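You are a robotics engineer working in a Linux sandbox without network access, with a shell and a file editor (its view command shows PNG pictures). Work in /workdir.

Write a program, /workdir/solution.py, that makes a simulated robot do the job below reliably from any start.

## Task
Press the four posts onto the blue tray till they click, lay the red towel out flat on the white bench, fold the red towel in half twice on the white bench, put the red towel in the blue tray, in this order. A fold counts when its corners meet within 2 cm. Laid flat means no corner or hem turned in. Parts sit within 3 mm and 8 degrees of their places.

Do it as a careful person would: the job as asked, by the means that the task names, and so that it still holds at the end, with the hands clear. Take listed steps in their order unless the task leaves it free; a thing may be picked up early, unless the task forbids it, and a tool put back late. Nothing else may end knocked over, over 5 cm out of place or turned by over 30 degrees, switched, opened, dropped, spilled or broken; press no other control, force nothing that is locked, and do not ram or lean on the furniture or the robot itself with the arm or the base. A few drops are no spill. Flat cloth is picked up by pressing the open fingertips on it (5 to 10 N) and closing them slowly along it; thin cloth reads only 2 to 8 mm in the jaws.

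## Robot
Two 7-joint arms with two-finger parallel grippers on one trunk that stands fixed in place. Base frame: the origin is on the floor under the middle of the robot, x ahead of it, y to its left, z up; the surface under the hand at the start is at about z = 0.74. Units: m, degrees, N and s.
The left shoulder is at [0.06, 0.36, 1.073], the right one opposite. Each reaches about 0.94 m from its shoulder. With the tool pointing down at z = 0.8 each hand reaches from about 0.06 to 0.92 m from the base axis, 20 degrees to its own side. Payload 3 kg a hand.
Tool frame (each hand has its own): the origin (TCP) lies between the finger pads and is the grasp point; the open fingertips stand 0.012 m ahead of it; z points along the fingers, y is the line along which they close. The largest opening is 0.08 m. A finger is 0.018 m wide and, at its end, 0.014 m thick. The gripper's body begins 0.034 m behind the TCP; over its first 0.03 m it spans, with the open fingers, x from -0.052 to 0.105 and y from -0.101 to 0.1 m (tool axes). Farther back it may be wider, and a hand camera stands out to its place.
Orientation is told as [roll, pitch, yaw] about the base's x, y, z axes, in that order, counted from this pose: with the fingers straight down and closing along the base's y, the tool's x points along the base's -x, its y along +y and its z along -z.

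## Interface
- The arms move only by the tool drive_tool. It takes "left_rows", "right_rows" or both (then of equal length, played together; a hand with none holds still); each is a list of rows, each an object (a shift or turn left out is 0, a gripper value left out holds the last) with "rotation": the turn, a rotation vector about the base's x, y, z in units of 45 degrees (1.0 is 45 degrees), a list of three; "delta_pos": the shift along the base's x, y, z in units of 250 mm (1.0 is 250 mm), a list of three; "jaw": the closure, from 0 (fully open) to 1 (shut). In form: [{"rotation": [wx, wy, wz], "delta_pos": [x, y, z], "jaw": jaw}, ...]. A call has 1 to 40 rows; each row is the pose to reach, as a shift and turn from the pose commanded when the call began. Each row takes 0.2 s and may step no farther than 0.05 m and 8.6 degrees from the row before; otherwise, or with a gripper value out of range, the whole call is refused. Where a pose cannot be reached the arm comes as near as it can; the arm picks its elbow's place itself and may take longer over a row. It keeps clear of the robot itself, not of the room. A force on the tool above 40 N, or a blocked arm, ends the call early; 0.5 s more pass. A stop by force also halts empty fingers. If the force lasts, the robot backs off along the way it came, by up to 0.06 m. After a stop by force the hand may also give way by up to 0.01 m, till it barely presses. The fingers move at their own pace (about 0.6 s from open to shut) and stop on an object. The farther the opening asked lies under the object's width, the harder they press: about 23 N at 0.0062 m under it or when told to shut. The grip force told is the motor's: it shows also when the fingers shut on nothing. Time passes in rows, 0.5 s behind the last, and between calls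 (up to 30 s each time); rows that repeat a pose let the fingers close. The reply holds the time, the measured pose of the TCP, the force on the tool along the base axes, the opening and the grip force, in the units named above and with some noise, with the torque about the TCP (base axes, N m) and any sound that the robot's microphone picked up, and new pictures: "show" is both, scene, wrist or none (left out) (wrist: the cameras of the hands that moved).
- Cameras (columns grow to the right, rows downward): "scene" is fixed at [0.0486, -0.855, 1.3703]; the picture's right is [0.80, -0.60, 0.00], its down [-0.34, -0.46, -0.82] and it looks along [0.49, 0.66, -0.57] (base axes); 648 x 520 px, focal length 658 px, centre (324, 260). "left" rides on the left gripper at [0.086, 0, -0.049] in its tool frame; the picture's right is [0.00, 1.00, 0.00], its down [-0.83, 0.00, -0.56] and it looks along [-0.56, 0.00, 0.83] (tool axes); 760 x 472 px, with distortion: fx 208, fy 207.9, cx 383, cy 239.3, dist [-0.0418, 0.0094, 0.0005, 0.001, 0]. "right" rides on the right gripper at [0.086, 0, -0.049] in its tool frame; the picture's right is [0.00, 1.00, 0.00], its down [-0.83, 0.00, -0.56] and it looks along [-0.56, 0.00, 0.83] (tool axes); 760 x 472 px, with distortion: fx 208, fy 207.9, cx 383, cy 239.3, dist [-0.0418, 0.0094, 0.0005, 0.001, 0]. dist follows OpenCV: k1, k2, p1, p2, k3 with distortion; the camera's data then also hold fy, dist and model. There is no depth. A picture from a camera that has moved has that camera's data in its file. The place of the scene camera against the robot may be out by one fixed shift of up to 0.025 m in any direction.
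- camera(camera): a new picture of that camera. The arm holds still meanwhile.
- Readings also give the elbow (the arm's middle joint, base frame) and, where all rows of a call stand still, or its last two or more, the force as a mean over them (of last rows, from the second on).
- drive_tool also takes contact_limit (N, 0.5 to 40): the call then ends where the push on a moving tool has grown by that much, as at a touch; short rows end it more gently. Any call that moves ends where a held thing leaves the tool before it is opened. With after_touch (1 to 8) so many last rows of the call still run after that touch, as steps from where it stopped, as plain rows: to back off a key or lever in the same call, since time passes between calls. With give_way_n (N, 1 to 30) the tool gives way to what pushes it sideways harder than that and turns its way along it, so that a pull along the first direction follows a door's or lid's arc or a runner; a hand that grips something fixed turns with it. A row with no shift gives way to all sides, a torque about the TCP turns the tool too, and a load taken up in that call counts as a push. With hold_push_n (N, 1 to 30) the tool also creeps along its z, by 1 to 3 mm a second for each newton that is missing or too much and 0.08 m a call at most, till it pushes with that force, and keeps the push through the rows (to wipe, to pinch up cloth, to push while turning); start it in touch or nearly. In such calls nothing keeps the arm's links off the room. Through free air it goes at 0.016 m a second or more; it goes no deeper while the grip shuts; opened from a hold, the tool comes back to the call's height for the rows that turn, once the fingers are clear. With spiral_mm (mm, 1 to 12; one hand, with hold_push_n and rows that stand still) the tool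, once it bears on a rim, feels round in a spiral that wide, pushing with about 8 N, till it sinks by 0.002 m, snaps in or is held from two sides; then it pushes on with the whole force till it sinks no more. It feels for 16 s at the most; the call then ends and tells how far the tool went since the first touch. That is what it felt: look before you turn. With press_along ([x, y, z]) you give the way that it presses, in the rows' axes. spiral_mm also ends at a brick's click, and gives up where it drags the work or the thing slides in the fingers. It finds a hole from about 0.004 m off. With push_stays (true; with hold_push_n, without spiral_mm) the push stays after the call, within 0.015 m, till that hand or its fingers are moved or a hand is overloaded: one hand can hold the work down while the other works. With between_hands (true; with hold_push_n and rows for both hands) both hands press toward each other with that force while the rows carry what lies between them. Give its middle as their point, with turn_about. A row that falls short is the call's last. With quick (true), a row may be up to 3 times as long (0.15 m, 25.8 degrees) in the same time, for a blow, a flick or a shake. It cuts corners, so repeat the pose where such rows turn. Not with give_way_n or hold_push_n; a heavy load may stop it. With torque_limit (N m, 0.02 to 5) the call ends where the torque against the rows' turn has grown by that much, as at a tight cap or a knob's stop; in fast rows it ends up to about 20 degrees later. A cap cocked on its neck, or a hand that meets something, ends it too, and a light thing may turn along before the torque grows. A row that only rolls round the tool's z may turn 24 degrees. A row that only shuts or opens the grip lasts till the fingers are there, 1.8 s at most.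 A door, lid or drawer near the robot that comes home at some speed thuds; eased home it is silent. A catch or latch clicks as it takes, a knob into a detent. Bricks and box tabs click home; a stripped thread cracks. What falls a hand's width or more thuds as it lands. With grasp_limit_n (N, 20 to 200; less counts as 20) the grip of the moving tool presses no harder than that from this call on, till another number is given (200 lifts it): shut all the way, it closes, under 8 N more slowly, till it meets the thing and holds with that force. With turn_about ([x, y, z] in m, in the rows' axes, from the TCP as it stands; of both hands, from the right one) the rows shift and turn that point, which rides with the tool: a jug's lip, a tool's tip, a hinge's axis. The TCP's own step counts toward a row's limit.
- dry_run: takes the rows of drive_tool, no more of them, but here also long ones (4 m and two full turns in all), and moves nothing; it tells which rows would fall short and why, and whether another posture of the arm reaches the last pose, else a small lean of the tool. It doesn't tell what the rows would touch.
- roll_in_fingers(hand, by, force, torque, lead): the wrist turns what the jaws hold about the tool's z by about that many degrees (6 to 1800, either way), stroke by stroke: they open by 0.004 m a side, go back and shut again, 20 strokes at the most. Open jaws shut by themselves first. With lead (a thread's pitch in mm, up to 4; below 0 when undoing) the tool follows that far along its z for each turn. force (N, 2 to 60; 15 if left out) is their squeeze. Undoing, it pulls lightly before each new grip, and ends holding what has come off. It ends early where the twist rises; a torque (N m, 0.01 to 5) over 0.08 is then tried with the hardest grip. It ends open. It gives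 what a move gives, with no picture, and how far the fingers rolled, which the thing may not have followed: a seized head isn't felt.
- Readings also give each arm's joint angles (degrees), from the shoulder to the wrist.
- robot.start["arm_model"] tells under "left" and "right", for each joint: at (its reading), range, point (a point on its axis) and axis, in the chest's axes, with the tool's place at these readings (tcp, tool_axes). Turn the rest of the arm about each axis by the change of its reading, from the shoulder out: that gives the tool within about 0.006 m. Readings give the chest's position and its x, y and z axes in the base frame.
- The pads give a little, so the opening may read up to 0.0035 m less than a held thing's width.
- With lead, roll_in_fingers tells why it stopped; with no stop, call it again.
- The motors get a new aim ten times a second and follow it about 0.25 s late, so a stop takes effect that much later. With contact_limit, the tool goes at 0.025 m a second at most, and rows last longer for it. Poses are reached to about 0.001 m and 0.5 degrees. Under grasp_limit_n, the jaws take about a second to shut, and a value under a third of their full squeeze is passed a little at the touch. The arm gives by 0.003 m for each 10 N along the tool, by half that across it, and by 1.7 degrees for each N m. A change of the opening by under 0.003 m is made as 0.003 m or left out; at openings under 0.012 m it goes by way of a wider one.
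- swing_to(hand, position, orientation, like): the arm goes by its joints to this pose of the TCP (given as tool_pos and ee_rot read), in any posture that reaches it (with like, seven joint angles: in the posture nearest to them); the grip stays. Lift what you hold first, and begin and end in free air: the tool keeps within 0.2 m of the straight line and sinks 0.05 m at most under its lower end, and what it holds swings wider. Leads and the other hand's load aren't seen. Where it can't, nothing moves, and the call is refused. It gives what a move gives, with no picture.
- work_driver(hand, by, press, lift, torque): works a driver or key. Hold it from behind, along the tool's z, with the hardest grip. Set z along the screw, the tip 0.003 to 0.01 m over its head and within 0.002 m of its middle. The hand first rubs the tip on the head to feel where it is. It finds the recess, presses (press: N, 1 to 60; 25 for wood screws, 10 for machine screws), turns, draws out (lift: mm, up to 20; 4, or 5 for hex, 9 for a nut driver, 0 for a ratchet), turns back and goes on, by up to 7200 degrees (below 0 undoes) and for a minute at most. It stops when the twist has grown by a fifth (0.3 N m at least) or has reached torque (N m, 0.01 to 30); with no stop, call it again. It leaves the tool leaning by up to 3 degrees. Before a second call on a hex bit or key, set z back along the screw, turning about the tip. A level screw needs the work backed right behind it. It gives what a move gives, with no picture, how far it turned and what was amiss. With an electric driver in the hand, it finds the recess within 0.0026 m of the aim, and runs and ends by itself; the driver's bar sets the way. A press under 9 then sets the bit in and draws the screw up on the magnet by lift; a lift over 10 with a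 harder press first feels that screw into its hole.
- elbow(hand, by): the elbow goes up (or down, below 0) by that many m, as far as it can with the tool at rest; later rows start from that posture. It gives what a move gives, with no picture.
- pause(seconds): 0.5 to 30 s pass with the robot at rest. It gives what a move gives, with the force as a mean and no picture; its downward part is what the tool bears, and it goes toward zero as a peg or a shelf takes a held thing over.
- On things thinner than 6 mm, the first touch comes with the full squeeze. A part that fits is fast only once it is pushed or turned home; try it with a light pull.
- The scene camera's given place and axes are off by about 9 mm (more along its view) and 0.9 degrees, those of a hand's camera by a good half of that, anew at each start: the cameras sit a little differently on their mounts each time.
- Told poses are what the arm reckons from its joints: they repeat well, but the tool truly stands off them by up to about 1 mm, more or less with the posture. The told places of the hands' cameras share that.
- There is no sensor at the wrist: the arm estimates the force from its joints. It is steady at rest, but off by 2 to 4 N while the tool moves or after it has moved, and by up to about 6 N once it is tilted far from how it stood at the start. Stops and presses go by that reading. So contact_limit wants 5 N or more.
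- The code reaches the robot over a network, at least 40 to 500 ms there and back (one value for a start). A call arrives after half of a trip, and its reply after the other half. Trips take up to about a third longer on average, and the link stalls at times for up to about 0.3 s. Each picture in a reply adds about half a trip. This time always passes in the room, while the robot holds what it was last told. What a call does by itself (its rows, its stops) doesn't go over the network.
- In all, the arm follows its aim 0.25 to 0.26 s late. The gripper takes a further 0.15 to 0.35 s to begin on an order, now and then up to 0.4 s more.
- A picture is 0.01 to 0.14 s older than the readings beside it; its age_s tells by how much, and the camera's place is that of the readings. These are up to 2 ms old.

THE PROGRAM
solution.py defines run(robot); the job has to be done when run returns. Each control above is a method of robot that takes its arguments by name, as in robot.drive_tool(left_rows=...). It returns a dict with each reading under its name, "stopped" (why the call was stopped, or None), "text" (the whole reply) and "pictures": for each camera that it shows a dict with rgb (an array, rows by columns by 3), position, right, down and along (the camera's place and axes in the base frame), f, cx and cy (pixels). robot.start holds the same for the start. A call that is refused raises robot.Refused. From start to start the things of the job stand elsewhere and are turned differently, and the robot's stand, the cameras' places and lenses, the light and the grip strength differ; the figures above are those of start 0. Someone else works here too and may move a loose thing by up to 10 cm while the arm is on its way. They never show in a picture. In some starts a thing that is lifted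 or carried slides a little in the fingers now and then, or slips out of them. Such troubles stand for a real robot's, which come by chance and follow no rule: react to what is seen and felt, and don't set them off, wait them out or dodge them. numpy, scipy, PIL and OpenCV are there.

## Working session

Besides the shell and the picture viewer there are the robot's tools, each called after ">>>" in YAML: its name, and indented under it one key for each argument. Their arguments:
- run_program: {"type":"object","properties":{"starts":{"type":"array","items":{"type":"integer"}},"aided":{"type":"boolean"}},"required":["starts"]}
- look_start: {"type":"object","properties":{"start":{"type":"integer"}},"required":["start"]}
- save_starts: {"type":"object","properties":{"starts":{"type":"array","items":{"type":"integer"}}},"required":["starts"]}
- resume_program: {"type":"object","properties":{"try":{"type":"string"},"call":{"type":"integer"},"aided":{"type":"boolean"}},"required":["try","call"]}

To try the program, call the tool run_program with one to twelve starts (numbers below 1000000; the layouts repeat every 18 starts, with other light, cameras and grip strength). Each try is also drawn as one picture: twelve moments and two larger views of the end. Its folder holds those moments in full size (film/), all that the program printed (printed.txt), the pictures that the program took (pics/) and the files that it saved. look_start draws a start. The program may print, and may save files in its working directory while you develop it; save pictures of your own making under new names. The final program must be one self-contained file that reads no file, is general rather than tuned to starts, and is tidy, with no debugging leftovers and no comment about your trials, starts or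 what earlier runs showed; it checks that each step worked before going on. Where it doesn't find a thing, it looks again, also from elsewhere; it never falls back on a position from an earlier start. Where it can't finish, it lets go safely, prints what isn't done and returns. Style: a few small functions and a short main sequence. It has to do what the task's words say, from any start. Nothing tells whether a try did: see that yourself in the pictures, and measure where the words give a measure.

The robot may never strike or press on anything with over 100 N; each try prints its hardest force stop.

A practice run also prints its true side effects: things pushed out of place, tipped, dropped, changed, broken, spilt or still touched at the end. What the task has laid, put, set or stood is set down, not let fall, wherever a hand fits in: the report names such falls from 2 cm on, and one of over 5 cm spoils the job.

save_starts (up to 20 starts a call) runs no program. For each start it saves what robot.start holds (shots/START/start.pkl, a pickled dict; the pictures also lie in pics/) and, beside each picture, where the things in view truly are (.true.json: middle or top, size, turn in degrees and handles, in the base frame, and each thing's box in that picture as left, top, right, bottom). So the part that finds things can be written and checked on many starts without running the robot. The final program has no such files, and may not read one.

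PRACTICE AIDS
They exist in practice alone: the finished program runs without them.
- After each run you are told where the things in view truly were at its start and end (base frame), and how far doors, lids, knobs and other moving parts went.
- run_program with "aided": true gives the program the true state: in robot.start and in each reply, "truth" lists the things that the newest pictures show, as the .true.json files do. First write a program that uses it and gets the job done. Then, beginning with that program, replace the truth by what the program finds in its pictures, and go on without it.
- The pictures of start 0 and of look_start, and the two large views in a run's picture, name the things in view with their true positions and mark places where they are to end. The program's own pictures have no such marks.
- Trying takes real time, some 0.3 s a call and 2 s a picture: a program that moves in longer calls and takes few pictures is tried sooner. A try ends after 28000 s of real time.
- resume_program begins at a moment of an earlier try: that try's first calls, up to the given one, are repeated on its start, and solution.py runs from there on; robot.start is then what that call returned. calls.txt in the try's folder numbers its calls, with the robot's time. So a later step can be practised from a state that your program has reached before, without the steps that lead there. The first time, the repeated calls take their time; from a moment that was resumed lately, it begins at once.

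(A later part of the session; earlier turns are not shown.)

```bash
cd /workdir; wc -l src/*; cat build.sh; cat src/10_core.py src/15_dev.py
```

```text
  373 src/10_core.py
   18 src/15_dev.py
  233 src/20_vision.py
  224 src/30_posts.py
  104 src/40_outline.py
  251 src/50_cloth.py
  203 src/60_towel.py
  153 src/70_fold.py
   81 src/80_tray.py
   47 src/90_main.py
 1687 total
#!/bin/bash
# usage: build.sh [main file] ; final: build.sh final
cd /workdir
if [ "$1" == final ]; then
  cat src/[1-8]*.py src/90_main.py | grep -v '# DEV$' > solution.py
else
  cat src/[1-8]*.py ${1:-src/90_main.py} > solution.py
fi
python3 -c "import ast;ast.parse(open('solution.py').read())" && wc -l solution.py
"""Fit four posts to a tray, spread a towel, fold it twice and lay it in the tray.

A pose is (x, y, z, yaw, tilt): the TCP's place, the turn about the vertical and the lean about
the line along which the fingers close. Units are m, degrees, N and s.
"""
import copy
import itertools
from collections import namedtuple

import cv2
import numpy as np
from scipy.ndimage import minimum_filter1d
from scipy.optimize import least_squares
from scipy.spatial import cKDTree
from scipy.spatial.transform import Rotation
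import pickle, time, traceback  # DEV

BENCH = 0.74
BENCH_DEPTH, BENCH_LEFT = 0.67, 1.01  # its depth, and how far it runs on to the left of the tray
TRAY_HALF = np.array([0.125, 0.165])
TRAY_FLOOR, TRAY_RIM, PIN_TOP = BENCH + 0.005, BENCH + 0.016, BENCH + 0.03
PINS = np.array([(1, 1), (1, -1), (-1, -1), (-1, 1)]) * [0.1147, 0.1547]
POST_LENGTH, POST_RADIUS = 0.055, 0.0102
LEAFLET_HALF, LEAFLET_HEIGHT, LEAFLET_SLOPE = 0.21, 0.27, 57
TOWEL = np.array([0.35, 0.5])
PLAID, STRIPE = 0.049, 0.015  # the pitch and width of its white stripes; each of its midlines is the edge of one
T0, LIMIT = time.time(), [2700]  # DEV
def log(*a): print('%4.0f' % (time.time() - T0), *[np.round(x, 4).tolist() if isinstance(x, (np.ndarray, float, np.floating)) else x for x in a], file=open('log.txt', 'a'))  # DEV
def keep(name, thing, n=[0]): n[0] += 1; pickle.dump(thing, open(f'p{n[0]:03d}_{name}.pkl', 'wb')); log('kept', n[0], name)  # DEV


class Unfinished(Exception):
    """A step of the job could not be done."""


# ---------------------------------------------------------------- geometry

def heading(yaw):
    return np.array([np.cos(np.radians(yaw)), np.sin(np.radians(yaw))])


def bearing(vector):
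    return np.degrees(np.arctan2(vector[1], vector[0]))


def unit(vector):
    return vector / max(np.linalg.norm(vector), 1e-9)


def wrap(angle):
    return (angle + 180) % 360 - 180


def spin(yaw):
    """The 2 x 2 matrix of a turn in the bench's plane."""
    return np.column_stack([heading(yaw), heading(yaw + 90)])


def tool_axes(pose, roll=0):
    pose = np.asarray(pose, float)
    angles = np.stack([np.zeros(pose.shape[:-1]) + roll, pose[..., 4], pose[..., 3]], -1)
    return Rotation.from_euler('xyz', angles, degrees=True).as_matrix() * [-1, 1, -1]


def raised(pose, height):
    return np.asarray(pose, float) + [0, 0, height, 0, 0]


def densify(ways, step, turn):
    """Cut ways (count, waypoints, 5) into equally many short steps; the first pose is left out."""
    poses = []
    for a, b in zip(ways.swapaxes(0, 1), ways.swapaxes(0, 1)[1:]):
        need = max(np.linalg.norm((b - a)[:, :3], axis=1).max() / step,
                   np.linalg.norm((b - a)[:, 3:], axis=1).max() / turn, 1)
        count = int(np.ceil(need))
        poses += [a + (b - a) * k / count for k in range(1, count + 1)]
    return np.stack(poses, 1)


# ---------------------------------------------------------------- the arms

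# Spheres (x, y, z, radius in the tool's frame) that cover the hand, its camera and the wrist.
HAND = np.array([(0, y, z, r) for y in (-.078, -.04, 0, .04, .078) for z, r in ((-.056, .023), (-.082, .031))]
                + [(-.04, 0, -.067, .017), (-.04, 0, -.088, .017), (.095, 0, -.069, .019), (.06, 0, -.085, .012),
                   (0, .05, -.13, .045), (0, -.05, -.13, .045), (0, 0, -.15, .055), (0, 0, -.2, .06), (0, 0, -.25, .06)])
CAMERA = np.array([0.086, 0, -0.049])
MAX_OPENING = 0.08
# Postures from which the search for joint angles sets out.
POSTURES = np.array([(-swivel, 25, swivel, 110, twist, 50, roll) for swivel, twist in ((0, 0), (30, -60), (-30, 60), (0, 80), (0, -80))
                     for roll in (-150, -45, 60)], float)


def gap_between(ours, theirs, radii):
    """The least gap between the spheres of two arms. The links count slimmer here, for the robot guards them itself."""
    radii = np.minimum(radii, .07)
    return (np.linalg.norm(ours[:, :, None] - theirs[:, None], axis=3) - radii[:, None] - radii).min((1, 2)) - .012


class Arm:
    """One arm: its latest readings, its kinematics and the correction of its camera's mount."""

    def __init__(self, cell, name):
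        model, chest = cell.robot.start['arm_model'][name], np.array(cell.robot.start['chest position'])
        self.cell, self.name, self.side = cell, name, 1 if name == 'left' else -1
        self.zero = np.array(model['at'])
        self.low, self.high = np.array(model['range']).T + [[7], [-7]]
        self.low[3], self.high[3], self.low[5] = 38, self.high[3] + 3, -8
        self.points, self.axes = np.array(model['point']) + chest, np.array(model['axis'])
        self.tcp, self.frame = np.array(model['tcp']) + chest, np.array(model['tool_axes']).T
        self.shoulder = self.points[0, :2]
        self.mount = np.zeros(6)
        self.yaw, self.aim = 0.0, None

    def read(self, what):
        return np.array(self.cell.readings[f'{self.name}_{what}'], float)

    @property
    def pose(self):
        _, tilt, yaw = self.read('ee_rot')
        return np.array([*self.read('tool_pos'), self.yaw + wrap(yaw - self.yaw), tilt])

    @property
    def origin(self):
        """The place and the tool axes that rows count from: those last commanded if known, else those measured."""
        if self.aim is not None and np.linalg.norm((self.aim - self.pose)[:3]) < .005:
            return self.aim[:3], tool_axes(self.aim)
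        return self.pose[:3], tool_axes(self.pose, self.read('ee_rot')[0])

    @property
    def other(self):
        return self.cell.right if self is self.cell.left else self.cell.left

    def forward(self, joints):
        """TCPs, tool axes, joint points and joint axes for many sets of joint angles."""
        turn, shift = np.tile(np.eye(3), (len(joints), 1, 1)), np.zeros((len(joints), 3))
        points, axes = [], []
        for point, axis, change in zip(self.points, self.axes, (joints - self.zero).T):
            points.append(turn @ point + shift)
            axes.append(turn @ axis)
            turn = turn @ Rotation.from_rotvec(np.outer(change, axis), degrees=True).as_matrix()
            shift = points[-1] - turn @ point
        return turn @ self.tcp + shift, turn @ self.frame, np.stack(points, 1), np.stack(axes, 1)

    def inverse(self, poses, joints, rounds=4):
        """Joint angles that reach the poses by the least change from those given; and which poses are reached."""
        wanted = tool_axes(poses)
        for left in range(rounds, -1, -1):
            tcp, frame, points, axes = self.forward(joints)
            twist = Rotation.from_matrix(wanted @ frame.swapaxes(1, 2)).as_rotvec()
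            error = np.hstack([poses[:, :3] - tcp, .25 * twist])
            if not left:
                return joints, np.linalg.norm(error, axis=1) < .002
            jacobian = np.concatenate([np.cross(axes, tcp[:, None] - points), .25 * axes], 2)
            change = jacobian @ np.linalg.solve(jacobian.swapaxes(1, 2) @ jacobian + 2e-4 * np.eye(6), error[..., None])
            change = np.degrees(change[..., 0])
            joints = np.clip(joints + change / np.maximum(1, np.abs(change).max(1)[:, None] / 25), self.low, self.high)

    def spheres(self, joints, opening):
        """Centres and radii of spheres round the fingers, the hand and the forearm."""
        fingers = [(0, side * (opening / 2 + out), z, r) for side in (-1, 1)
                   for out, z, r in ((.007, .001, .009), (.012, -.02, .012))]
        hand = np.vstack([fingers, HAND])
        tcp, frame, points, axes = self.forward(joints)
        wrist, elbow, across = points[:, 5], points[:, 3], .07 * axes[:, 5]
        links = [wrist, wrist + across, wrist - across, .7 * wrist + .3 * elbow, .35 * wrist + .65 * elbow, elbow]
        centres = np.hstack([tcp[:, None] + hand[:, :3] @ frame.swapaxes(1, 2), np.stack(links, 1)])
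        return centres, np.r_[hand[:, 3], .085, .075, .075, .1, .09, .11]

    def discomfort(self, joints, opening, margin=.001, alone=False):
        """How near postures come to things and to the joints' limits: infinite where the arm would touch."""
        centres, radii = self.spheres(joints, opening)
        gaps = self.cell.clearance(centres) - radii
        if not alone:
            others = self.other.spheres(self.other.read('joint angles')[None], MAX_OPENING)[0]
            gaps = np.where(gap_between(centres, others, radii)[:, None] > 0, gaps, 0)
        slack = np.minimum(joints - self.low, self.high - joints).min(1)
        strain = np.maximum(0, 1 - slack / 25) + np.maximum(0, np.abs(joints[:, 2]) / 40 - .5)
        strain += np.maximum(0, 1 - gaps[:, 4:14].min(1) / .03) + 2 * np.maximum(0, 1 - gaps[:, 18:].min(1) / .05)
        return np.where(gaps.min(1) > margin, strain, np.inf)

    def rate(self, ways, joints, opening=MAX_OPENING, alone=False):
        """The worst discomfort along each way, begun in its own posture; infinite where the arm can't follow."""
        costs, joints = np.zeros(len(ways)), joints.copy()
        for poses in densify(ways, .04, 12).swapaxes(0, 1):
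            alive = np.isfinite(costs)
            if alive.any():
                joints[alive], reached = self.inverse(poses[alive], joints[alive])
                here = np.where(reached, self.discomfort(joints[alive], opening, alone=alone), np.inf)
                costs[alive] = np.maximum(costs[alive], here)
        return costs

    def rate_swings(self, postures):
        """The cost of going by the joints from the present posture to each of others."""
        start, costs = self.read('joint angles'), np.zeros(len(postures))
        ends = self.forward(np.vstack([start, postures]))[0]
        for part in np.arange(.1, .95, .1):
            joints = start + part * (postures - start)
            tcp = self.forward(joints)[0]
            astray = np.linalg.norm(tcp - (1 - part) * ends[0] - part * ends[1:], axis=1) > .18
            astray |= tcp[:, 2] < np.minimum(ends[0, 2], ends[1:, 2]) - .04
            costs[astray | np.isinf(self.discomfort(joints, MAX_OPENING, margin=.02, alone=True))] = np.inf
        return costs + np.abs(postures - start).max(1) / 200

    def plan(self, ways, extra=0, swing=True, worst=4, count=4, **options):
        """Postures in which to begin some of the ways, as (cost, posture, way), the best first."""
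        ways = np.array([[way[0], *way] for way in ways], float)
        extra = np.repeat(np.zeros(len(ways)) + extra, len(POSTURES))
        ways, seeds = np.repeat(ways, len(POSTURES), 0), np.tile(POSTURES, (len(ways), 1))
        seeds[:, 0] -= self.side * bearing((ways[:, 0, :2] - self.shoulder).T)
        postures, reached = self.inverse(ways[:, 0], seeds, rounds=20)
        costs = np.where(reached, extra, np.inf)
        if reached.any():
            costs[reached] += self.rate(ways[reached], postures[reached], **options)
        good = costs - extra < worst
        costs[~good] = np.inf
        if good.any() and swing:
            costs[good] += self.rate_swings(postures[good])
        log('plan', self.name, len(ways), reached.sum(), good.sum(), np.isfinite(costs).sum(), costs.min(), 'q', postures[costs.argmin()].round())  # DEV
        return [(costs[k], postures[k], ways[k, 1:]) for k in np.argsort(costs)[:count] if np.isfinite(costs[k])]

    def swing(self, ways, **options):
        """Swing to the first pose of the handiest of several ways, and return that way; or None."""
        way = self.take_up(self.plan(ways, **options))
        if way is None and self.pose[2] < 1.04 and self.plan(ways, swing=False, **options):
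            self.park()
            way = self.take_up(self.plan(ways, **options))
        return way

    def take_up(self, plans):
        for _, posture, way in plans:
            try:
                reply = self.cell.call('swing_to', hand=self.name, position=way[0, :3].tolist(), like=posture.tolist(),
                                       orientation=[0.0, float(way[0, 4]), float(wrap(way[0, 3]))])
            except self.cell.robot.Refused as e:  # DEV
                log('REFUSED', e); continue  # DEV
            except self.cell.robot.Refused:
                continue
            self.yaw, self.aim = way[0, 3], None if reply['stopped'] else way[0]
            return None if reply['stopped'] else way
        return None

    def reach(self, plan):
        """Swing into a planned posture, at once or by way of a high place. Tells whether it got there."""
        for via in (None, self.home, np.array([*(self.home + plan[2][0])[:2] / 2, *self.home[2:]])):
            if via is not None:
                self.swing([[via]])
            if np.isfinite(self.rate_swings(plan[1][None])[0]) and self.take_up([plan]) is not None:
                return True
        return False

    @property
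    def home(self):
        return np.array([.42, self.cell.tray[1] + (.72 if self.side > 0 else -.05), 1.05, 0, 15])

    def park(self):
        """Take the hand up and to its own side of the work."""
        if np.linalg.norm((self.pose - self.home)[:3]) < .01 or self.take_up(self.plan([[self.home]])) is not None:
            return
        self.move([[*self.pose[:2], max(1, self.pose[2]), self.pose[3], 15]])
        if self.take_up(self.plan([[self.home]]) + self.plan([[self.home]], swing=False)) is None:
            raise Unfinished(f'the {self.name} hand could not be moved aside')

    def move(self, way, **options):
        return self.cell.drive({self: way}, **options)

    def set_jaws(self, openings, **options):
        rows = [{'jaw': float(1 - opening / MAX_OPENING)} for opening in openings]
        return self.cell.call('drive_tool', **{f'{self.name}_rows': rows}, **options)

    def look(self):
        picture = self.cell.call('camera', camera=self.name)['pictures'][self.name]
        keep(self.name, (picture, self.cell.readings.get('truth'), self.mount, self.pose))  # DEV
        return View(picture, self.mount)

    def look_at(self, spot, distance, yaws=(0,), tilts=(15, 0, -15, -30)):
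        """A picture of a spot on the bench, from as steep above as the arm can manage; or None."""
        ways, extra = [], []
        for yaw, tilt in itertools.product(yaws, tilts):
            axes = tool_axes([0, 0, 0, yaw, tilt])
            eye = np.array([*spot, BENCH]) - distance * axes @ [-.36, 0, .93]
            ways.append([(*(eye - axes @ CAMERA), yaw, tilt)])
            extra.append((tilts[0] - tilt) / 15)
        return None if self.swing(ways, extra=extra) is None else self.look()


class Cell:
    """The robot and what is known of the things round it."""

    def __init__(self, robot):
        self.robot, self.readings = robot, dict(robot.start)
        self.left, self.right = Arm(self, 'left'), Arm(self, 'right')
        self.tray = self.leaflet = self.heap = self.front = self.end = None
        self.loose, self.fitted = [], []

    def call(self, control, **arguments):
        if time.time() - T0 > LIMIT[0]: raise TimeoutError('real time is up')  # DEV
        reply = getattr(self.robot, control)(**arguments)
        self.readings.update(reply)
        if reply.get('stopped') or 'hold_push_n' in arguments:
            self.left.aim = self.right.aim = None
        if control != 'camera':  # DEV
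            for arm in (self.left, self.right):  # DEV
                if f'{arm.name}_rows' in arguments or arguments.get('hand') == arm.name: log('  t', reply['time_s'], arm.name, arm.pose, 'F', arm.read('ft_force'), 'w', arm.read('grip_width'), arm.read('grip_force'), 'q', arm.read('joint angles').round())  # DEV
            extra = [l for l in reply['text'].split('\n') if not l.startswith(('left', 'right', 'chest', 'time_s', 'stops so'))]  # DEV
            if extra: log('     ', extra)  # DEV
        return reply

    def drive(self, ways, speed=.22, opening=None, ease=0, **options):
        """Move one arm or both through their waypoints, eased over so many rows; stops early where a call is stopped."""
        arms = list(ways)
        paths = densify(np.array([[arm.pose, *ways[arm]] for arm in arms], float), speed * .2, 24 if options.get('quick') else 8)
        while True:
            turned = np.abs(paths[:, :40 - ease, 3] - [[arm.pose[3]] for arm in arms]).max(0)
            count = max(1, np.cumprod(turned < 160).sum())
            rows = {}
            for arm, path in zip(arms, paths[:, :count]):
                place, axes = arm.origin
                padded = np.vstack([*[arm.pose] * ease, path, *[path[-1]] * ease])
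                path = np.mean([padded[lag:lag + count + ease] for lag in range(ease + 1)], 0)
                turns = Rotation.from_matrix(tool_axes(path) @ axes.T).as_rotvec(degrees=True) / 45
                shifts = (path[:, :3] - place) / .25
                jaw = {} if opening is None else {'jaw': float(1 - opening / MAX_OPENING)}
                rows[f'{arm.name}_rows'] = [{'delta_pos': s.tolist(), 'rotation': t.tolist(), **jaw}
                                            for s, t in zip(shifts, turns)]
                arm.yaw, arm.aim = (arm.pose[3] + path[-1, 3]) / 2, None if arm.aim is None else path[-1]
            reply = self.call('drive_tool', **rows, **options)
            for arm in arms:
                arm.yaw = arm.pose[3]
            paths = paths[:, count:]
            if reply['stopped'] or not paths.shape[1]:
                return reply
            if any(np.linalg.norm(path[0, :3] - arm.pose[:3]) > .049 for arm, path in zip(arms, paths)):
                return {**reply, 'stopped': 'the arm fell short'}

    def pins(self):
        return self.tray[:2] + PINS @ spin(self.tray[2]).T

    def beside_tray(self, spots):
        """How far spots lie outside the tray's outline (below 0 inside)."""
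        return (np.abs((spots - self.tray[:2]) @ spin(self.tray[2])) - TRAY_HALF).max(-1)

    def before_leaflet(self, spots, z):
        if self.leaflet is None:
            return np.ones(spots.shape[:-1])
        behind, aside = np.moveaxis((spots - self.leaflet[:2]) @ spin(self.leaflet[2]), -1, 0)
        up, out = heading(LEAFLET_SLOPE)
        beyond = np.maximum(np.abs(aside) - LEAFLET_HALF, z - BENCH - LEAFLET_HEIGHT)
        return np.maximum(up * (z - BENCH) - out * behind, beyond) - .004

    def from_heap(self, spots):
        return self.heap.query(spots)[0] if self.heap else np.ones(spots.shape[:-1])

    def clearance(self, points):
        """Distance of points from the bench, the walls and the rigid things on the bench."""
        spots, z = points[..., :2], points[..., 2]
        gaps = [z - BENCH, self.before_leaflet(spots, z), np.hypot(self.from_heap(spots), np.maximum(z - BENCH - .02, 0))]
        for arm in (self.left, self.right):
            gaps.append(np.hypot(np.linalg.norm(spots - arm.shoulder, axis=-1), np.maximum(z - 1.1, 0)) - .115)
        if self.front is not None:
            gaps += [self.front + BENCH_DEPTH - spots[..., 0], self.end - spots[..., 1]]
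        if self.tray is not None:
            outside = self.beside_tray(spots)
            gaps += [np.hypot(np.maximum(np.abs(outside + .002) - .002, 0), np.maximum(z - TRAY_RIM, 0)),
                     np.maximum(outside, z - TRAY_FLOOR)]
            for index, pin in enumerate(self.pins()):
                top, radius = (TRAY_RIM + .047, .011) if index in self.fitted else (PIN_TOP - .008, .009)
                gaps.append(np.hypot(np.linalg.norm(spots - pin, axis=-1), np.maximum(z - top, 0)) - radius)
        for post in self.loose:
            along, across = np.moveaxis((spots - post[:2]) @ spin(post[2]), -1, 0)
            gaps.append(np.sqrt(np.maximum(np.abs(along) - .02, 0) ** 2 + across ** 2 + (z - BENCH - .01) ** 2) - .011)
        return np.minimum.reduce(gaps)


def towel_truth(cell, tag=''):  # DEV
    for t in cell.readings.get('truth') or []:  # DEV
        if t['name'] == 'red towel':  # DEV
            c = np.array(t['own_corners']); d = lambda i, j: round(float(np.linalg.norm((c[i] - c[j])[:2])) * 1000)  # DEV
            log('TOWEL', tag, c, t.get('lies_open'), t.get('top_z'), {f'{i}{j}': d(i, j) for i, j in itertools.combinations(range(4), 2) if d(i, j) < 100 and abs(c[i,2]-c[j,2]) < .1}); cell.mid = np.array(t['centre'][:2]); return c  # DEV
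def scene(cell, tag=''):  # DEV
    p = cell.call('camera', camera='scene')['pictures']['scene']; keep('scene', (p, cell.readings.get('truth'), np.zeros(6), np.zeros(5))); return towel_truth(cell, tag)  # DEV
def dev_bias(cell, hold):  # DEV
    a = .003 * (int(1e4 * cell.left.zero.sum()) % 3 - 1); log('BIAS', a, hold.start[3])  # DEV
    hold.bias = {arm: a * np.sign((hold.spots[arm] - hold.start[:2]) @ heading(hold.start[3] + 90)) for arm in hold.spots}  # DEV
def dev_landings(cell, hold):  # DEV
    st = hold.stations[6:]; u = heading(st[-1, 3]); d = (st[:, :2] - st[0, :2]) @ u; rev = st.copy(); rev[:, :2] += np.outer(d.min() + d.max() - 2 * d, u)  # DEV
    ok = all(np.isfinite(a.rate(np.array([carried(a, g, hold.start, [st[0], *rev])]), a.read('joint angles')[None], .02, alone=True)[0]) for a, g in hold.grips.items())  # DEV
    up = np.outer([.012] * 5 + [.01, .005, 0, 0], [0, 0, 1, 0]); last = None  # DEV
    for name, way, turn in [('first', st, 0), ('reverse', rev, 180), ('high', st + up, 0), ('highrev', rev + up, 180)]:  # DEV
        if turn and not ok: continue  # DEV
        hold.follow([way[0]] if last is None else [last + [0, 0, .14, 0], way[0]], .2); cell.call('pause', seconds=1); towel_truth(cell, 'hung'); hold.follow(way[1:], .74, quick=True); scene(cell, '%s %.1f' % (name, st[-1, 3] + turn)); last = way[-1]  # DEV
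    hold.follow([last + [0, 0, .14, 0], st[0]], .2)  # DEV
```

```bash
cd /workdir; cat src/50_cloth.py
```

```text
# ---------------------------------------------------------------- handling cloth

PINCH_Z, HOVER = BENCH + 0.016, 0.11
# A pinch has the TCP at these places (outward, leftward) from a corner's tip as the jaws are open and shut. Its styles
# are the hand's turn from the outward direction, its added tilt and their cost. The hand then rises by the lift.
# Fingers that start on the cloth take its top layer only; one that starts beside it scoops up all layers.
Pinch = namedtuple('Pinch', 'open shut opening styles lift', defaults=[.012])
ANY_PINCH = Pinch((-.02, 0), (-.02, 0), .04, [(flip + skew, 0, abs(skew) / 25) for flip in (0, 180) for skew in (0, -30, 30, -60, 60)])
# An end is held a flap's length from its hem and a little inside its sides; the flap is rolled up in the jaws.
FLAP, INSET = 0.05, 0.012


def scoops(pair):
    """The places (corner, pinch) for the two corners of an end: one finger holds the cloth, the other sweeps the hem in."""
    outward, opening, places = bearing(pair[1].tip - pair[0].tip) - 90, FLAP + .006, []
    for corner, side in zip(pair, (1, -1)):
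        ends = [spin(45 * side) @ [part * opening - FLAP, side * (INSET + 1.4 * max(corner.blunt - .008, 0))] for part in (.5, 0)]
        styles = [(135 * side + flip, tilt, abs(tilt) / 40 + flip / 400) for flip in (0, 180) for tilt in (0, -12, 12, -24)]
        places.append((corner._replace(outward=outward - 45 * side), Pinch(*ends, opening, styles)))
    return places


def leaning(arm, spot, height, yaw):
    """A pose whose fingers lean outward where the arm is stretched, and inward where it is cramped."""
    reach = spot - arm.shoulder
    far, most = np.hypot(np.linalg.norm(reach), height - .1), 22 + 80 * height
    lean = 250 * (far - np.clip(far, .36, .68)) * unit(reach) @ heading(yaw)
    return np.array([*spot, PINCH_Z + height, yaw, -np.clip(lean, -most, most)])


def above(pose):
    """A pose to hover over a grip, drawn back along the fingers."""
    return raised(pose, HOVER) + [*(HOVER * np.tan(np.radians(pose[4])) * heading(pose[3])), 0, 0, 0]


# A station (x, y, height, facing) places the middle between the hands and turns the held edge to face a way.
# Steps (back, height) count from where that edge is to end.

def trailing(depth):
    """Steps that let a hanging towel down, its free end first, and draw it out."""
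    return [(depth + .075, depth + .03), (depth + .035, depth - .015), (.01, .03), (0, .025), (0, .003)]


def course(start, end, steps):
    """The stations from a grip on the bench up, round and through the steps; the seventh is the first step."""
    lay = np.array([(*(end[:2] - back * heading(end[3])), height, end[3]) for back, height in steps])
    lifted = start + [.7, .7, 1, 0] * (lay[0] - start)
    return np.array([start + [0, 0, .04, 0], *np.linspace(lifted, lay[0], 6), *lay[1:]])


def carried(arm, grip, start, stations):
    """The poses of a hand that has a grip at one station and keeps it through others."""
    added = [0, 0, 0, 0, grip[4] - leaning(arm, grip[:2], 0, grip[3])[4]]
    return [leaning(arm, [x, y] + spin(facing - start[3]) @ (grip[:2] - start[:2]), height, grip[3] + facing - start[3]) + added
            for x, y, height, facing in stations]


def pressing(arm, force):
    """The options for a push on the bench, counted from what the arm reads as it comes down through the air."""
    return {'hold_push_n': float(force + np.clip(arm.read('ft_force')[2], -2, 5))}


def touch(cell, poses, roll=np.zeros(2)):
    """Press the shut fingertips on the cloth, rolling the hands by a small, level rotation vector."""
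    cell.drive({arm: [raised(pose, .035)] * 3 + [raised(pose, .007)] for arm, pose in poses.items()}, speed=.12, opening=0)
    for arm in poses:
        cell.call('drive_tool', **{f'{arm.name}_rows': [{'rotation': [*(roll / 45).tolist(), 0.0]}] * 7}, **pressing(arm, 4))


def stroke(cell, poses, way):
    """Smooth cloth in a direction: one fingertip of each hand pins it, the other is raised a little and wipes."""
    touch(cell, poses, 2 * heading(way - 90))
    rows = [{'jaw': float(1 - part), 'delta_pos': [*(part * MAX_OPENING / 2 * heading(way) / .25).tolist(), 0.0]}
            for part in [*np.linspace(.15, 1, 8), 1]]
    cell.call('drive_tool', **{f'{arm.name}_rows': rows for arm in poses})


def lift_off(cell, arms):
    cell.drive({arm: [raised(arm.pose, .035), above(arm.pose)] for arm in arms}, speed=.12)


def plan_together(choices):
    """From each arm's (ways, extra costs), the cheapest plans on which the arms keep apart; or None.
    An arm that is given no ways counts as parked."""
    plans = {}
    for arm, (ways, extra) in choices.items():
        found = arm.plan(ways, extra, swing=False, opening=.04, alone=True, count=200)
        plans[arm] = list({(way.tobytes(), *np.round(posture[:5] / 30)): (cost, posture, way)
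                           for cost, posture, way in found[::-1]}.values())
        if not found:
            return None
    if len(plans) == 1:
        plans[arm.other] = arm.other.plan([[arm.other.home] * len(ways[0])], swing=False, alone=True, count=1)
    paths = densify(np.array([[way[0], *way] for found in plans.values() for _, _, way in found]), .05, 15)
    bodies = []
    for (arm, found), own in zip(plans.items(), np.split(paths, [len(plans[next(iter(plans))])])):
        joints = [np.array([posture for _, posture, _ in found])]
        for poses in own.swapaxes(0, 1):
            joints.append(arm.inverse(poses, joints[-1])[0])
        centres, radii = arm.spheres(np.hstack(joints).reshape(-1, 7), .04)
        bodies.append(zip(found, centres.reshape(len(found), len(joints), -1, 3)))
    near = []  # DEV
    for (one, ours), (other, theirs) in sorted(itertools.product(*bodies), key=lambda both: both[0][0][0] + both[1][0][0]):
        if gap_between(ours, theirs, radii).min() > 0:
            return dict(zip(choices, (one, other)))
        g = gap_between(ours, theirs, radii); near.append((round(g.min(), 3), int(g.argmin()), len(g), round(one[0], 1), round(other[0], 1), one[2][1, 3:].round().tolist(), other[2][1, 3:].round().tolist()))  # DEV
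    log('TOO NEAR', near[0], max(near))  # DEV
    return None


class Hold:
    """One hand or two at the towel's rim, each with its pinch, and the course along which they are to carry it."""
    skews = (0, 20, -20, 10)  # the hand's turn at each try

    def __init__(self, cell, places, facing):
        self.cell = cell
        self.corners, self.pinches = ({arm: place[part] for arm, place in places.items()} for part in (0, 1))
        self.spots = {arm: corner.tip + spin(corner.outward) @ pinch.shut for arm, (corner, pinch) in places.items()}
        self.start = np.array([*np.mean(list(self.spots.values()), 0), 0, facing])
        self.stations = self.plans = self.grips = self.middle = None

    def plan(self, stations):
        """Find postures in which the hands can go through the stations. Tells whether there are any."""
        self.stations, choices = stations, {}
        for arm, pinch in self.pinches.items():
            ways = []
            for turn, tilt, _ in pinch.styles:
                grip = leaning(arm, self.spots[arm], 0, self.corners[arm].outward + turn) + [0, 0, 0, 0, tilt]
                opened = np.array([*(self.corners[arm].tip + spin(self.corners[arm].outward) @ pinch.open), *grip[2:]])
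                poses = carried(arm, grip, self.start, self.stations)
                ways.append([above(grip), opened, grip, *poses, above(poses[-1])])
            choices[arm] = ways, [cost for _, _, cost in pinch.styles]
        self.plans = plan_together(choices)
        log('HOLD', [a.name for a in self.spots], self.start, stations[-1], self.plans and np.array([p[0] for p in self.plans.values()]))  # DEV
        return self.plans is not None

    @property
    def cost(self):
        return sum(plan[0] for plan in self.plans.values())

    def hover(self):
        """Swing the hands over their places. Tells whether they got there."""
        for arm, plan in sorted(self.plans.items(), key=lambda item: -item[0].side):
            if arm.other not in self.plans:
                arm.other.park()
            if not arm.reach(plan):
                return False
        return True

    def aim(self, arm, skew=0):
        """The pose at a hand's place as a close look shows it; None if the towel has been moved."""
        corner, pinch, planned = self.corners[arm], self.pinches[arm], self.plans[arm][2][1]
        seen = Outline(self.cell, arm.look(), corner.tip)
        sharp = seen.corner_near(corner.tip, corner.outward, .03) if corner.blunt < .012 else None
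        log('AIM', arm.name, skew, sharp and sharp.tip - corner.tip, seen.off_rim(corner.tip))  # DEV
        if not sharp and seen.off_rim(corner.tip) > .025 + corner.blunt:
            return None
        self.corners[arm] = corner = corner._replace(tip=(sharp or corner).tip)
        spot = corner.tip + spin(corner.outward + skew) @ pinch.open
        return np.array([*spot, planned[2], planned[3] + skew, planned[4]])

    def work_jaws(self, arms, parts, **options):
        """Take the jaws through parts of their openings, each hand moving as its pinch asks."""
        rows = {}
        for arm in arms:
            pinch, turn = self.pinches[arm], arm.pose[3] - self.plans[arm][2][1, 3]
            way = spin(self.corners[arm].outward + turn) @ np.subtract(pinch.open, pinch.shut)
            rows[f'{arm.name}_rows'] = [{'jaw': float(max(1 - part * pinch.opening / MAX_OPENING, 0)),
                                         'delta_pos': [*((part - parts[0]) * way / .25).tolist(), 0.0]} for part in parts]
        return self.cell.call('drive_tool', **rows, **options)

    def shut(self, arm):
        """Press the fingertips down and close them slowly, going on where a snag stops them."""
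        parts = [1] * 5 + [*np.linspace(1, .3, 7), 0, 0]
        for push in (pressing(arm, 7), pressing(arm, 4), pressing(arm, 3)):
            if not self.work_jaws([arm], parts, **push)['stopped']:
                break
            parts = [*np.linspace(arm.read('grip_width') / self.pinches[arm].opening, .3, 6), 0, 0]

    def holds(self, arm):
        return .0007 < arm.read('grip_width') < .02

    def take(self):
        """Pinch the towel with one hand after the other; a hand that misses tries again."""
        waiting = sorted(self.plans, key=lambda arm: -self.pinches[arm].lift)
        for skew in self.skews if self.hover() else ():
            grips = {arm: self.aim(arm, skew) for arm in waiting}
            if any(grip is None for grip in grips.values()):
                break
            self.work_jaws(grips, [1])
            self.cell.drive({arm: [raised(grip, .045)] for arm, grip in grips.items()})
            for arm, grip in grips.items():
                arm.move([raised(grip, .025), raised(grip, .006)], speed=.1)
                self.shut(arm)
                arm.move([raised(arm.pose, self.pinches[arm].lift)], speed=.06)
            log('PINCH', [a.name for a in grips], np.array([a.read('grip_width') for a in grips]))  # DEV
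            waiting = [arm for arm in self.plans if not self.holds(arm)]
            if not waiting:
                self.settle_grips()
                return True
            self.let_go(waiting, press=False)
        self.let_go([arm for arm in self.plans if arm not in waiting], press=False)
        return False

    def settle_grips(self, slack=.002):
        """Centre the grips on the first station, as far apart as the hands now stand."""
        span = np.linalg.norm(np.ptp([arm.pose[:2] for arm in self.plans], axis=0))
        self.grips = {arm: np.array([*(self.start[:2] + unit(self.spots[arm] - self.start[:2]) * (span - slack) / 2), *way[1, 2:]])
                      for arm, (_, _, way) in self.plans.items()}

    def follow(self, stations, speed, quick=False):
        """Carry the towel through stations, and go on to the end if it slips. Tells whether it is still held."""
        ways = {arm: carried(arm, grip, self.start, stations) for arm, grip in self.grips.items()}
        if self.cell.drive(ways, speed=speed, **({'quick': True} if quick else {'ease': 5}))['stopped']:
            self.cell.drive({arm: poses[-1:] for arm, poses in ways.items()})
        return all(map(self.holds, ways))

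    def hang(self):
        return self.follow(self.stations[:7], .22)

    def lay(self):
        towel_truth(self.cell, 'hung')  # DEV
        return self.follow(self.stations[6:], .16)

    def stretch(self):
        """Draw the hanging towel taut between the hands."""
        left, right = self.cell.left, self.cell.right
        apart = right.pose[:2] + .58 * unit(left.pose[:2] - right.pose[:2])
        left.move([[*apart, *left.pose[2:]]], speed=.025, contact_limit=7)
        self.settle_grips(.008)
        log('SPAN', np.linalg.norm(left.pose[:2] - right.pose[:2]))  # DEV

    def let_go(self, arms, press=True):
        """Open the jaws, if need be pressing lightly to smooth the pleat, and lift the hands off."""
        if arms:
            self.work_jaws(arms, *([[0] * 4 + [*np.linspace(.3, 1.1, 6)]] if press else [[.6]]), **({'hold_push_n': 4} if press else {}))
            lift_off(self.cell, arms)

    def unroll(self):
        """Let go of a scooped end, stroke its flap out forward from behind, and draw the hem taut between two fingertips."""
        cell, way = self.cell, self.stations[-1, 3]
        ahead, roots = np.r_[heading(way), 0, 0, 0], {arm: raised(arm.pose, PINCH_Z - arm.pose[2]) for arm in self.grips}
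        outward = {arm: np.r_[unit((roots[arm] - roots[arm.other])[:2]), 0, 0, 0] for arm in roots}
        cell.drive({arm: [arm.pose] * 4 + [raised(arm.pose, .04)] for arm in roots}, speed=.1, opening=.02)
        stroke(cell, {arm: root - .038 * ahead for arm, root in roots.items()}, way)
        cell.drive({arm: [raised(arm.pose, .035)] for arm in roots}, speed=.12)
        touch(cell, {arm: root + .018 * ahead - .014 * outward[arm] for arm, root in roots.items()})
        cell.drive({arm: [arm.pose + .016 * outward[arm]] * 2 for arm in roots}, speed=.025)
        lift_off(cell, roots)
```

```bash
cd /workdir; cat src/60_towel.py
```

```text
# ---------------------------------------------------------------- the towel

HALF, QUARTER = TOWEL[::-1] * [.5, 1], TOWEL / 2
SQUARE = np.array(list(itertools.product(np.linspace(-.5, .5, 7), repeat=2)))
# The square's points that the hands may take next: of the open towel, and of one that is drawn out from a corner.
FLANKS, SPINE = [(0, 42), (42, 0), (6, 48), (48, 6)], [(3, 45), (45, 3)]


def look_at_towel(cell, spot, distance=.4):
    """The towel's whole outline: seen from over a spot, else from over the part in sight or from elsewhere."""
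    others = [(cell.front + .27, cell.tray[1] + y) for y in (.45, .1, .7)]
    for _ in range(6):
        arm = cell.right if spot[1] < cell.tray[1] + .15 else cell.left
        arm.other.park()
        view = arm.look_at(spot, distance, tilts=(25, 15, 0, -15))
        towel = Outline(cell, view) if view else None
        if towel and towel.area > .01 and not towel.cut.any() and np.linalg.norm(towel.middle - spot) < .15:
            towel_truth(cell, 'seen')  # DEV
            return towel
        if towel and towel.area > .003:
            spot, distance = towel.middle, min(distance + .05, .5)
        elif others:
            spot = others.pop(0)
    raise Unfinished('the towel was not found')


def strain(arm, spots, height=0):
    reach = np.hypot(np.linalg.norm(spots - arm.shoulder, axis=-1), max(height - .1, 0))
    return np.maximum((reach - .7) / .08, (.44 - reach) / .07).clip(0) ** 2


def placing(cell, facing, size, runs=(0,)):
    """Places for the middle of a towel with a size (depth, width) that faces a way, and what each costs in room and reach.
    It is to be free to run so far ahead."""
    middles = level_grid(cell.front + np.arange(.1, .45, .015), cell.tray[1] + np.arange(.2, .8, .015))[..., :2].reshape(-1, 2)
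    rim = middles[:, None] + (SQUARE * size) @ spin(facing).T
    swept = [np.minimum(cell.beside_tray(spots) - .01, cell.before_leaflet(spots, BENCH + .05) - .02)
             for spots in (rim + run * heading(facing) for run in runs)]
    room = np.min([cell.beside_tray(rim) - .1, cell.before_leaflet(rim, BENCH) - .055, *swept,
                   3 * (rim[..., 0] - cell.front - .04), .5 * (cell.end - .2 - rim[..., 1])], axis=(0, 2))
    reach = [strain(cell.left, rim[:, a]) + strain(cell.right, rim[:, b]) for a, b in (FLANKS if size is TOWEL else SPINE)]
    return middles, (np.minimum(room, 0) / .025) ** 2 + np.min(reach, 0)


def handiest_end(hold, facing, size, steps):
    """The cost of the best place at which a hold can lay the towel, facing a way, and the station there."""
    backs, heights = np.transpose(steps)
    middles, costs = placing(hold.cell, facing, size, (size[0] - .014 - backs.max(), (heights / 2 - backs).max()))
    ends, turn = middles + (size[0] / 2 - .014) * heading(facing), facing - hold.start[3]
    for arm, spot in hold.spots.items():
        hands = ends + spin(turn) @ (spot - hold.start[:2])
        costs += np.max([strain(arm, hands - back * heading(facing), height) for back, height in steps], 0) + strain(arm, spot)
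    end = ends[costs.argmin()]
    return costs.min() + (turn / 120) ** 2 + np.linalg.norm(end - hold.start[:2]), np.array([*end, 0, facing])


def best_hold(options, tries=8):
    """Of options (cost, end, steps, hold), the hold that the arms can carry through at the least cost; or None."""
    best, least = None, np.inf
    for cost, end, steps, hold in sorted(options, key=lambda option: option[0])[:tries]:
        hold = copy.copy(hold)
        if cost + 1.5 < least and hold.plan(course(hold.start, end, steps)) and cost + hold.cost < least:
            best, least = hold, cost + hold.cost
            hold.middle = end[:2] - (steps[0][1] - .05) / 2 * heading(end[3])
    return best


def both_hands(cell, places):
    """The ways to share two places (corner, pinch) between the hands: the bearing from the right hand to the left, and who takes which."""
    for right, left in (places, places[::-1]):
        across = 90 + wrap(bearing(left[0].tip - right[0].tip) - 90)
        if abs(across - 90) < 125:
            yield across, {cell.right: right, cell.left: left}


def spreading(cell, towel, places, depth, flip):
    """Options for taking two places, one in each hand, and laying the towel down; if asked, on its other face."""
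    options, steps = [], trailing(depth)
    for (across, shared), side in itertools.product(both_hands(cell, places), (90, -90)):
        hold = Hold(cell, shared, across + side)
        if not flip or (hold.start[:2] - towel.middle) @ heading(across + side) < 0:
            for final in (45, 60, 75, 90, 105):
                cost, end = handiest_end(hold, final + side, TOWEL, steps)
                options.append((cost + ((final - 90) / 20) ** 2 + ((across - 90) / 120) ** 2, end, steps, hold))
    return options


def hold_by_pair(cell, towel, tried):
    """A hold on two corners that seem to end a long hem or, failing that, on two that lie opposite; or None.
    A layer that lies over the hem can fall open only if the towel is flipped."""
    ranked = []
    for pair in itertools.combinations(towel.corners, 2):
        poorer, better = sorted(pair, key=lambda corner: corner.merit)
        line = better.tip - poorer.tip
        span, merit, along = np.linalg.norm(line), poorer.merit + better.merit, towel.runs_along(poorer.tip, better.tip)
        repeats = sum(all(np.linalg.norm(spots - corner.tip, axis=1).min() < .05 for corner in pair) for spots in tried)
        square = any(20 < abs(wrap(corner.outward - bearing(way))) < 70 for corner, way in ((better, line), (poorer, -line)))
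        if square and .43 < span < .54 and max(along, .25) + better.merit / 2 > .65:
            ranked.append((.5 * merit + 3 * along - 15 * abs(span - TOWEL[1]) - 1.5 * repeats, pair, along < .5 or repeats > 1))
        elif span > .5:
            ranked.append((.5 * merit + 5 * (span - .6) - .3 * repeats, pair, False))
    log('PAIRS', [(round(float(m), 2), np.round([c.tip for c in p], 2).tolist(), bool(f)) for m, p, f in ranked])  # DEV
    return first(best_hold(spreading(cell, towel, [(corner, ANY_PINCH) for corner in pair], TOWEL[0] - .014, flip))
                 for score, pair, flip in sorted(ranked, key=lambda item: -item[0])[:4] if score > -.4)


def hold_by_one(cell, towel, tried):
    """A hold on the likeliest of the towel's own corners, or on any spot of its rim; or None."""
    spots = towel.rim[::len(towel.rim) // 8]
    corners = towel.corners + [Corner(spot, bearing(spot - towel.middle), 0, -1) for spot in spots]
    steps, size = trailing(.56), np.array([.58, .2])

    def promise(corner):
        repeats = sum(np.linalg.norm(spots - corner.tip, axis=1).min() < .04 for spots in tried)
        return corner.merit + np.linalg.norm(corner.tip - towel.middle) - .5 * repeats

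    for corner in sorted(corners, key=promise, reverse=True):
        holds = [Hold(cell, {arm: (corner, ANY_PINCH)}, corner.outward) for arm in (cell.left, cell.right)]
        hold = best_hold([(*handiest_end(hold, corner.outward + wrap(facing - corner.outward), size, steps), steps, hold)
                          for hold in holds for facing in (-105, -90, -75, 75, 90, 105)], 5)
        if hold:
            return hold
    return None


def lay_out(cell, towel, tried):
    """Hang the towel up and lay it down more open. Hung by one corner it shows the opposite one; hung by these, the others."""
    hold = hold_by_pair(cell, towel, tried) or hold_by_one(cell, towel, tried)
    if hold is None:
        raise Unfinished('the towel lies out of reach')
    if not hold.take():
        tried.append(np.array([*hold.spots.values()]))
        return towel.middle
    if hold.hang() and len(hold.grips) == 2:
        hold.stretch()
    if hold.lay():
        tried.append(np.array([arm.pose[:2] for arm in hold.grips]))
    hold.let_go(hold.grips)
    return hold.middle


def turn_over(cell, towel, corners):
    """Lay the open towel down on its other face, which brings what was tucked under to the top. Tells where it lies then."""
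    options = [(cost + 40 * (pair[0].blunt + pair[1].blunt), *rest) for pair in (corners[1:3], [corners[3], corners[0]])
               for cost, *rest in spreading(cell, towel, scoops(pair), TOWEL[0] - FLAP, True)]
    hold = best_hold(options, 14)
    if hold is None or not hold.take():
        return None
    hold.hang()
    hold.lay()
    hold.unroll()
    return hold.middle


def wipe(cell, corner):
    """Stroke a corner outward, from behind whatever of it may lie turned in."""
    start = (-max(.036 + 1.6 * corner.blunt, .06), 0)
    pinch = Pinch(start, start, MAX_OPENING, [(turn, tilt, abs(tilt) / 25) for turn in (-90, 90) for tilt in (0, -15, 15)])
    holds = [Hold(cell, {arm: (corner, pinch)}, corner.outward) for arm in (cell.left, cell.right)]
    end = holds[0].start + [*(MAX_OPENING / 2 * heading(corner.outward)), .003, 0]
    hold = min((hold for hold in holds if hold.plan([end])), key=lambda hold: hold.cost, default=None)
    if hold and hold.hover():
        arm, = hold.plans
        pose = hold.aim(arm)
        if pose is not None:
            stroke(cell, {arm: pose}, corner.outward)
            lift_off(cell, [arm])
            arm.look()  # DEV


def faults(towel, corners, slack):
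    """The corners that are turned in, or that end a side which is too short."""
    tips = np.array([corner.tip for corner in corners])
    short = np.tile(TOWEL, 2) - np.linalg.norm(np.roll(tips, -1, 0) - tips, axis=1) > 1.5 * slack
    return [corner for k, corner in enumerate(corners) if corner.blunt > slack or short[k] or short[k - 1]]


def spread_towel(cell, spot):
    """Lay the towel out flat, with no corner or hem turned in."""
    tried, mends = [], 0
    for _ in range(24):
        towel = look_at_towel(cell, spot)
        corners = towel.as_rectangle(TOWEL, .055)
        if corners is None:
            spot = lay_out(cell, towel, tried)
            continue
        if towel.rim[:, 0].min() < cell.front + .008:
            goal = box_round(towel.rim)[0] + [cell.front + .03 - min(corner.tip[0] for corner in corners), 0]
            spot = shift_towel(cell, towel, box_round(towel.rim)[3], goal, 0)[0].middle
            continue
        faulty, spot = faults(towel, corners, .009 + .001 * max(mends - 3, 0)), towel.middle
        log('FAULTS', mends, len(faulty))  # DEV
        if not faulty:
            return towel
        mends += 1
        if mends % 2:
            for corner in faulty:
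                wipe(cell, corner)
        else:
            spot = first([turn_over(cell, towel, corners), spot])
    raise Unfinished('the towel could not be laid flat')
```

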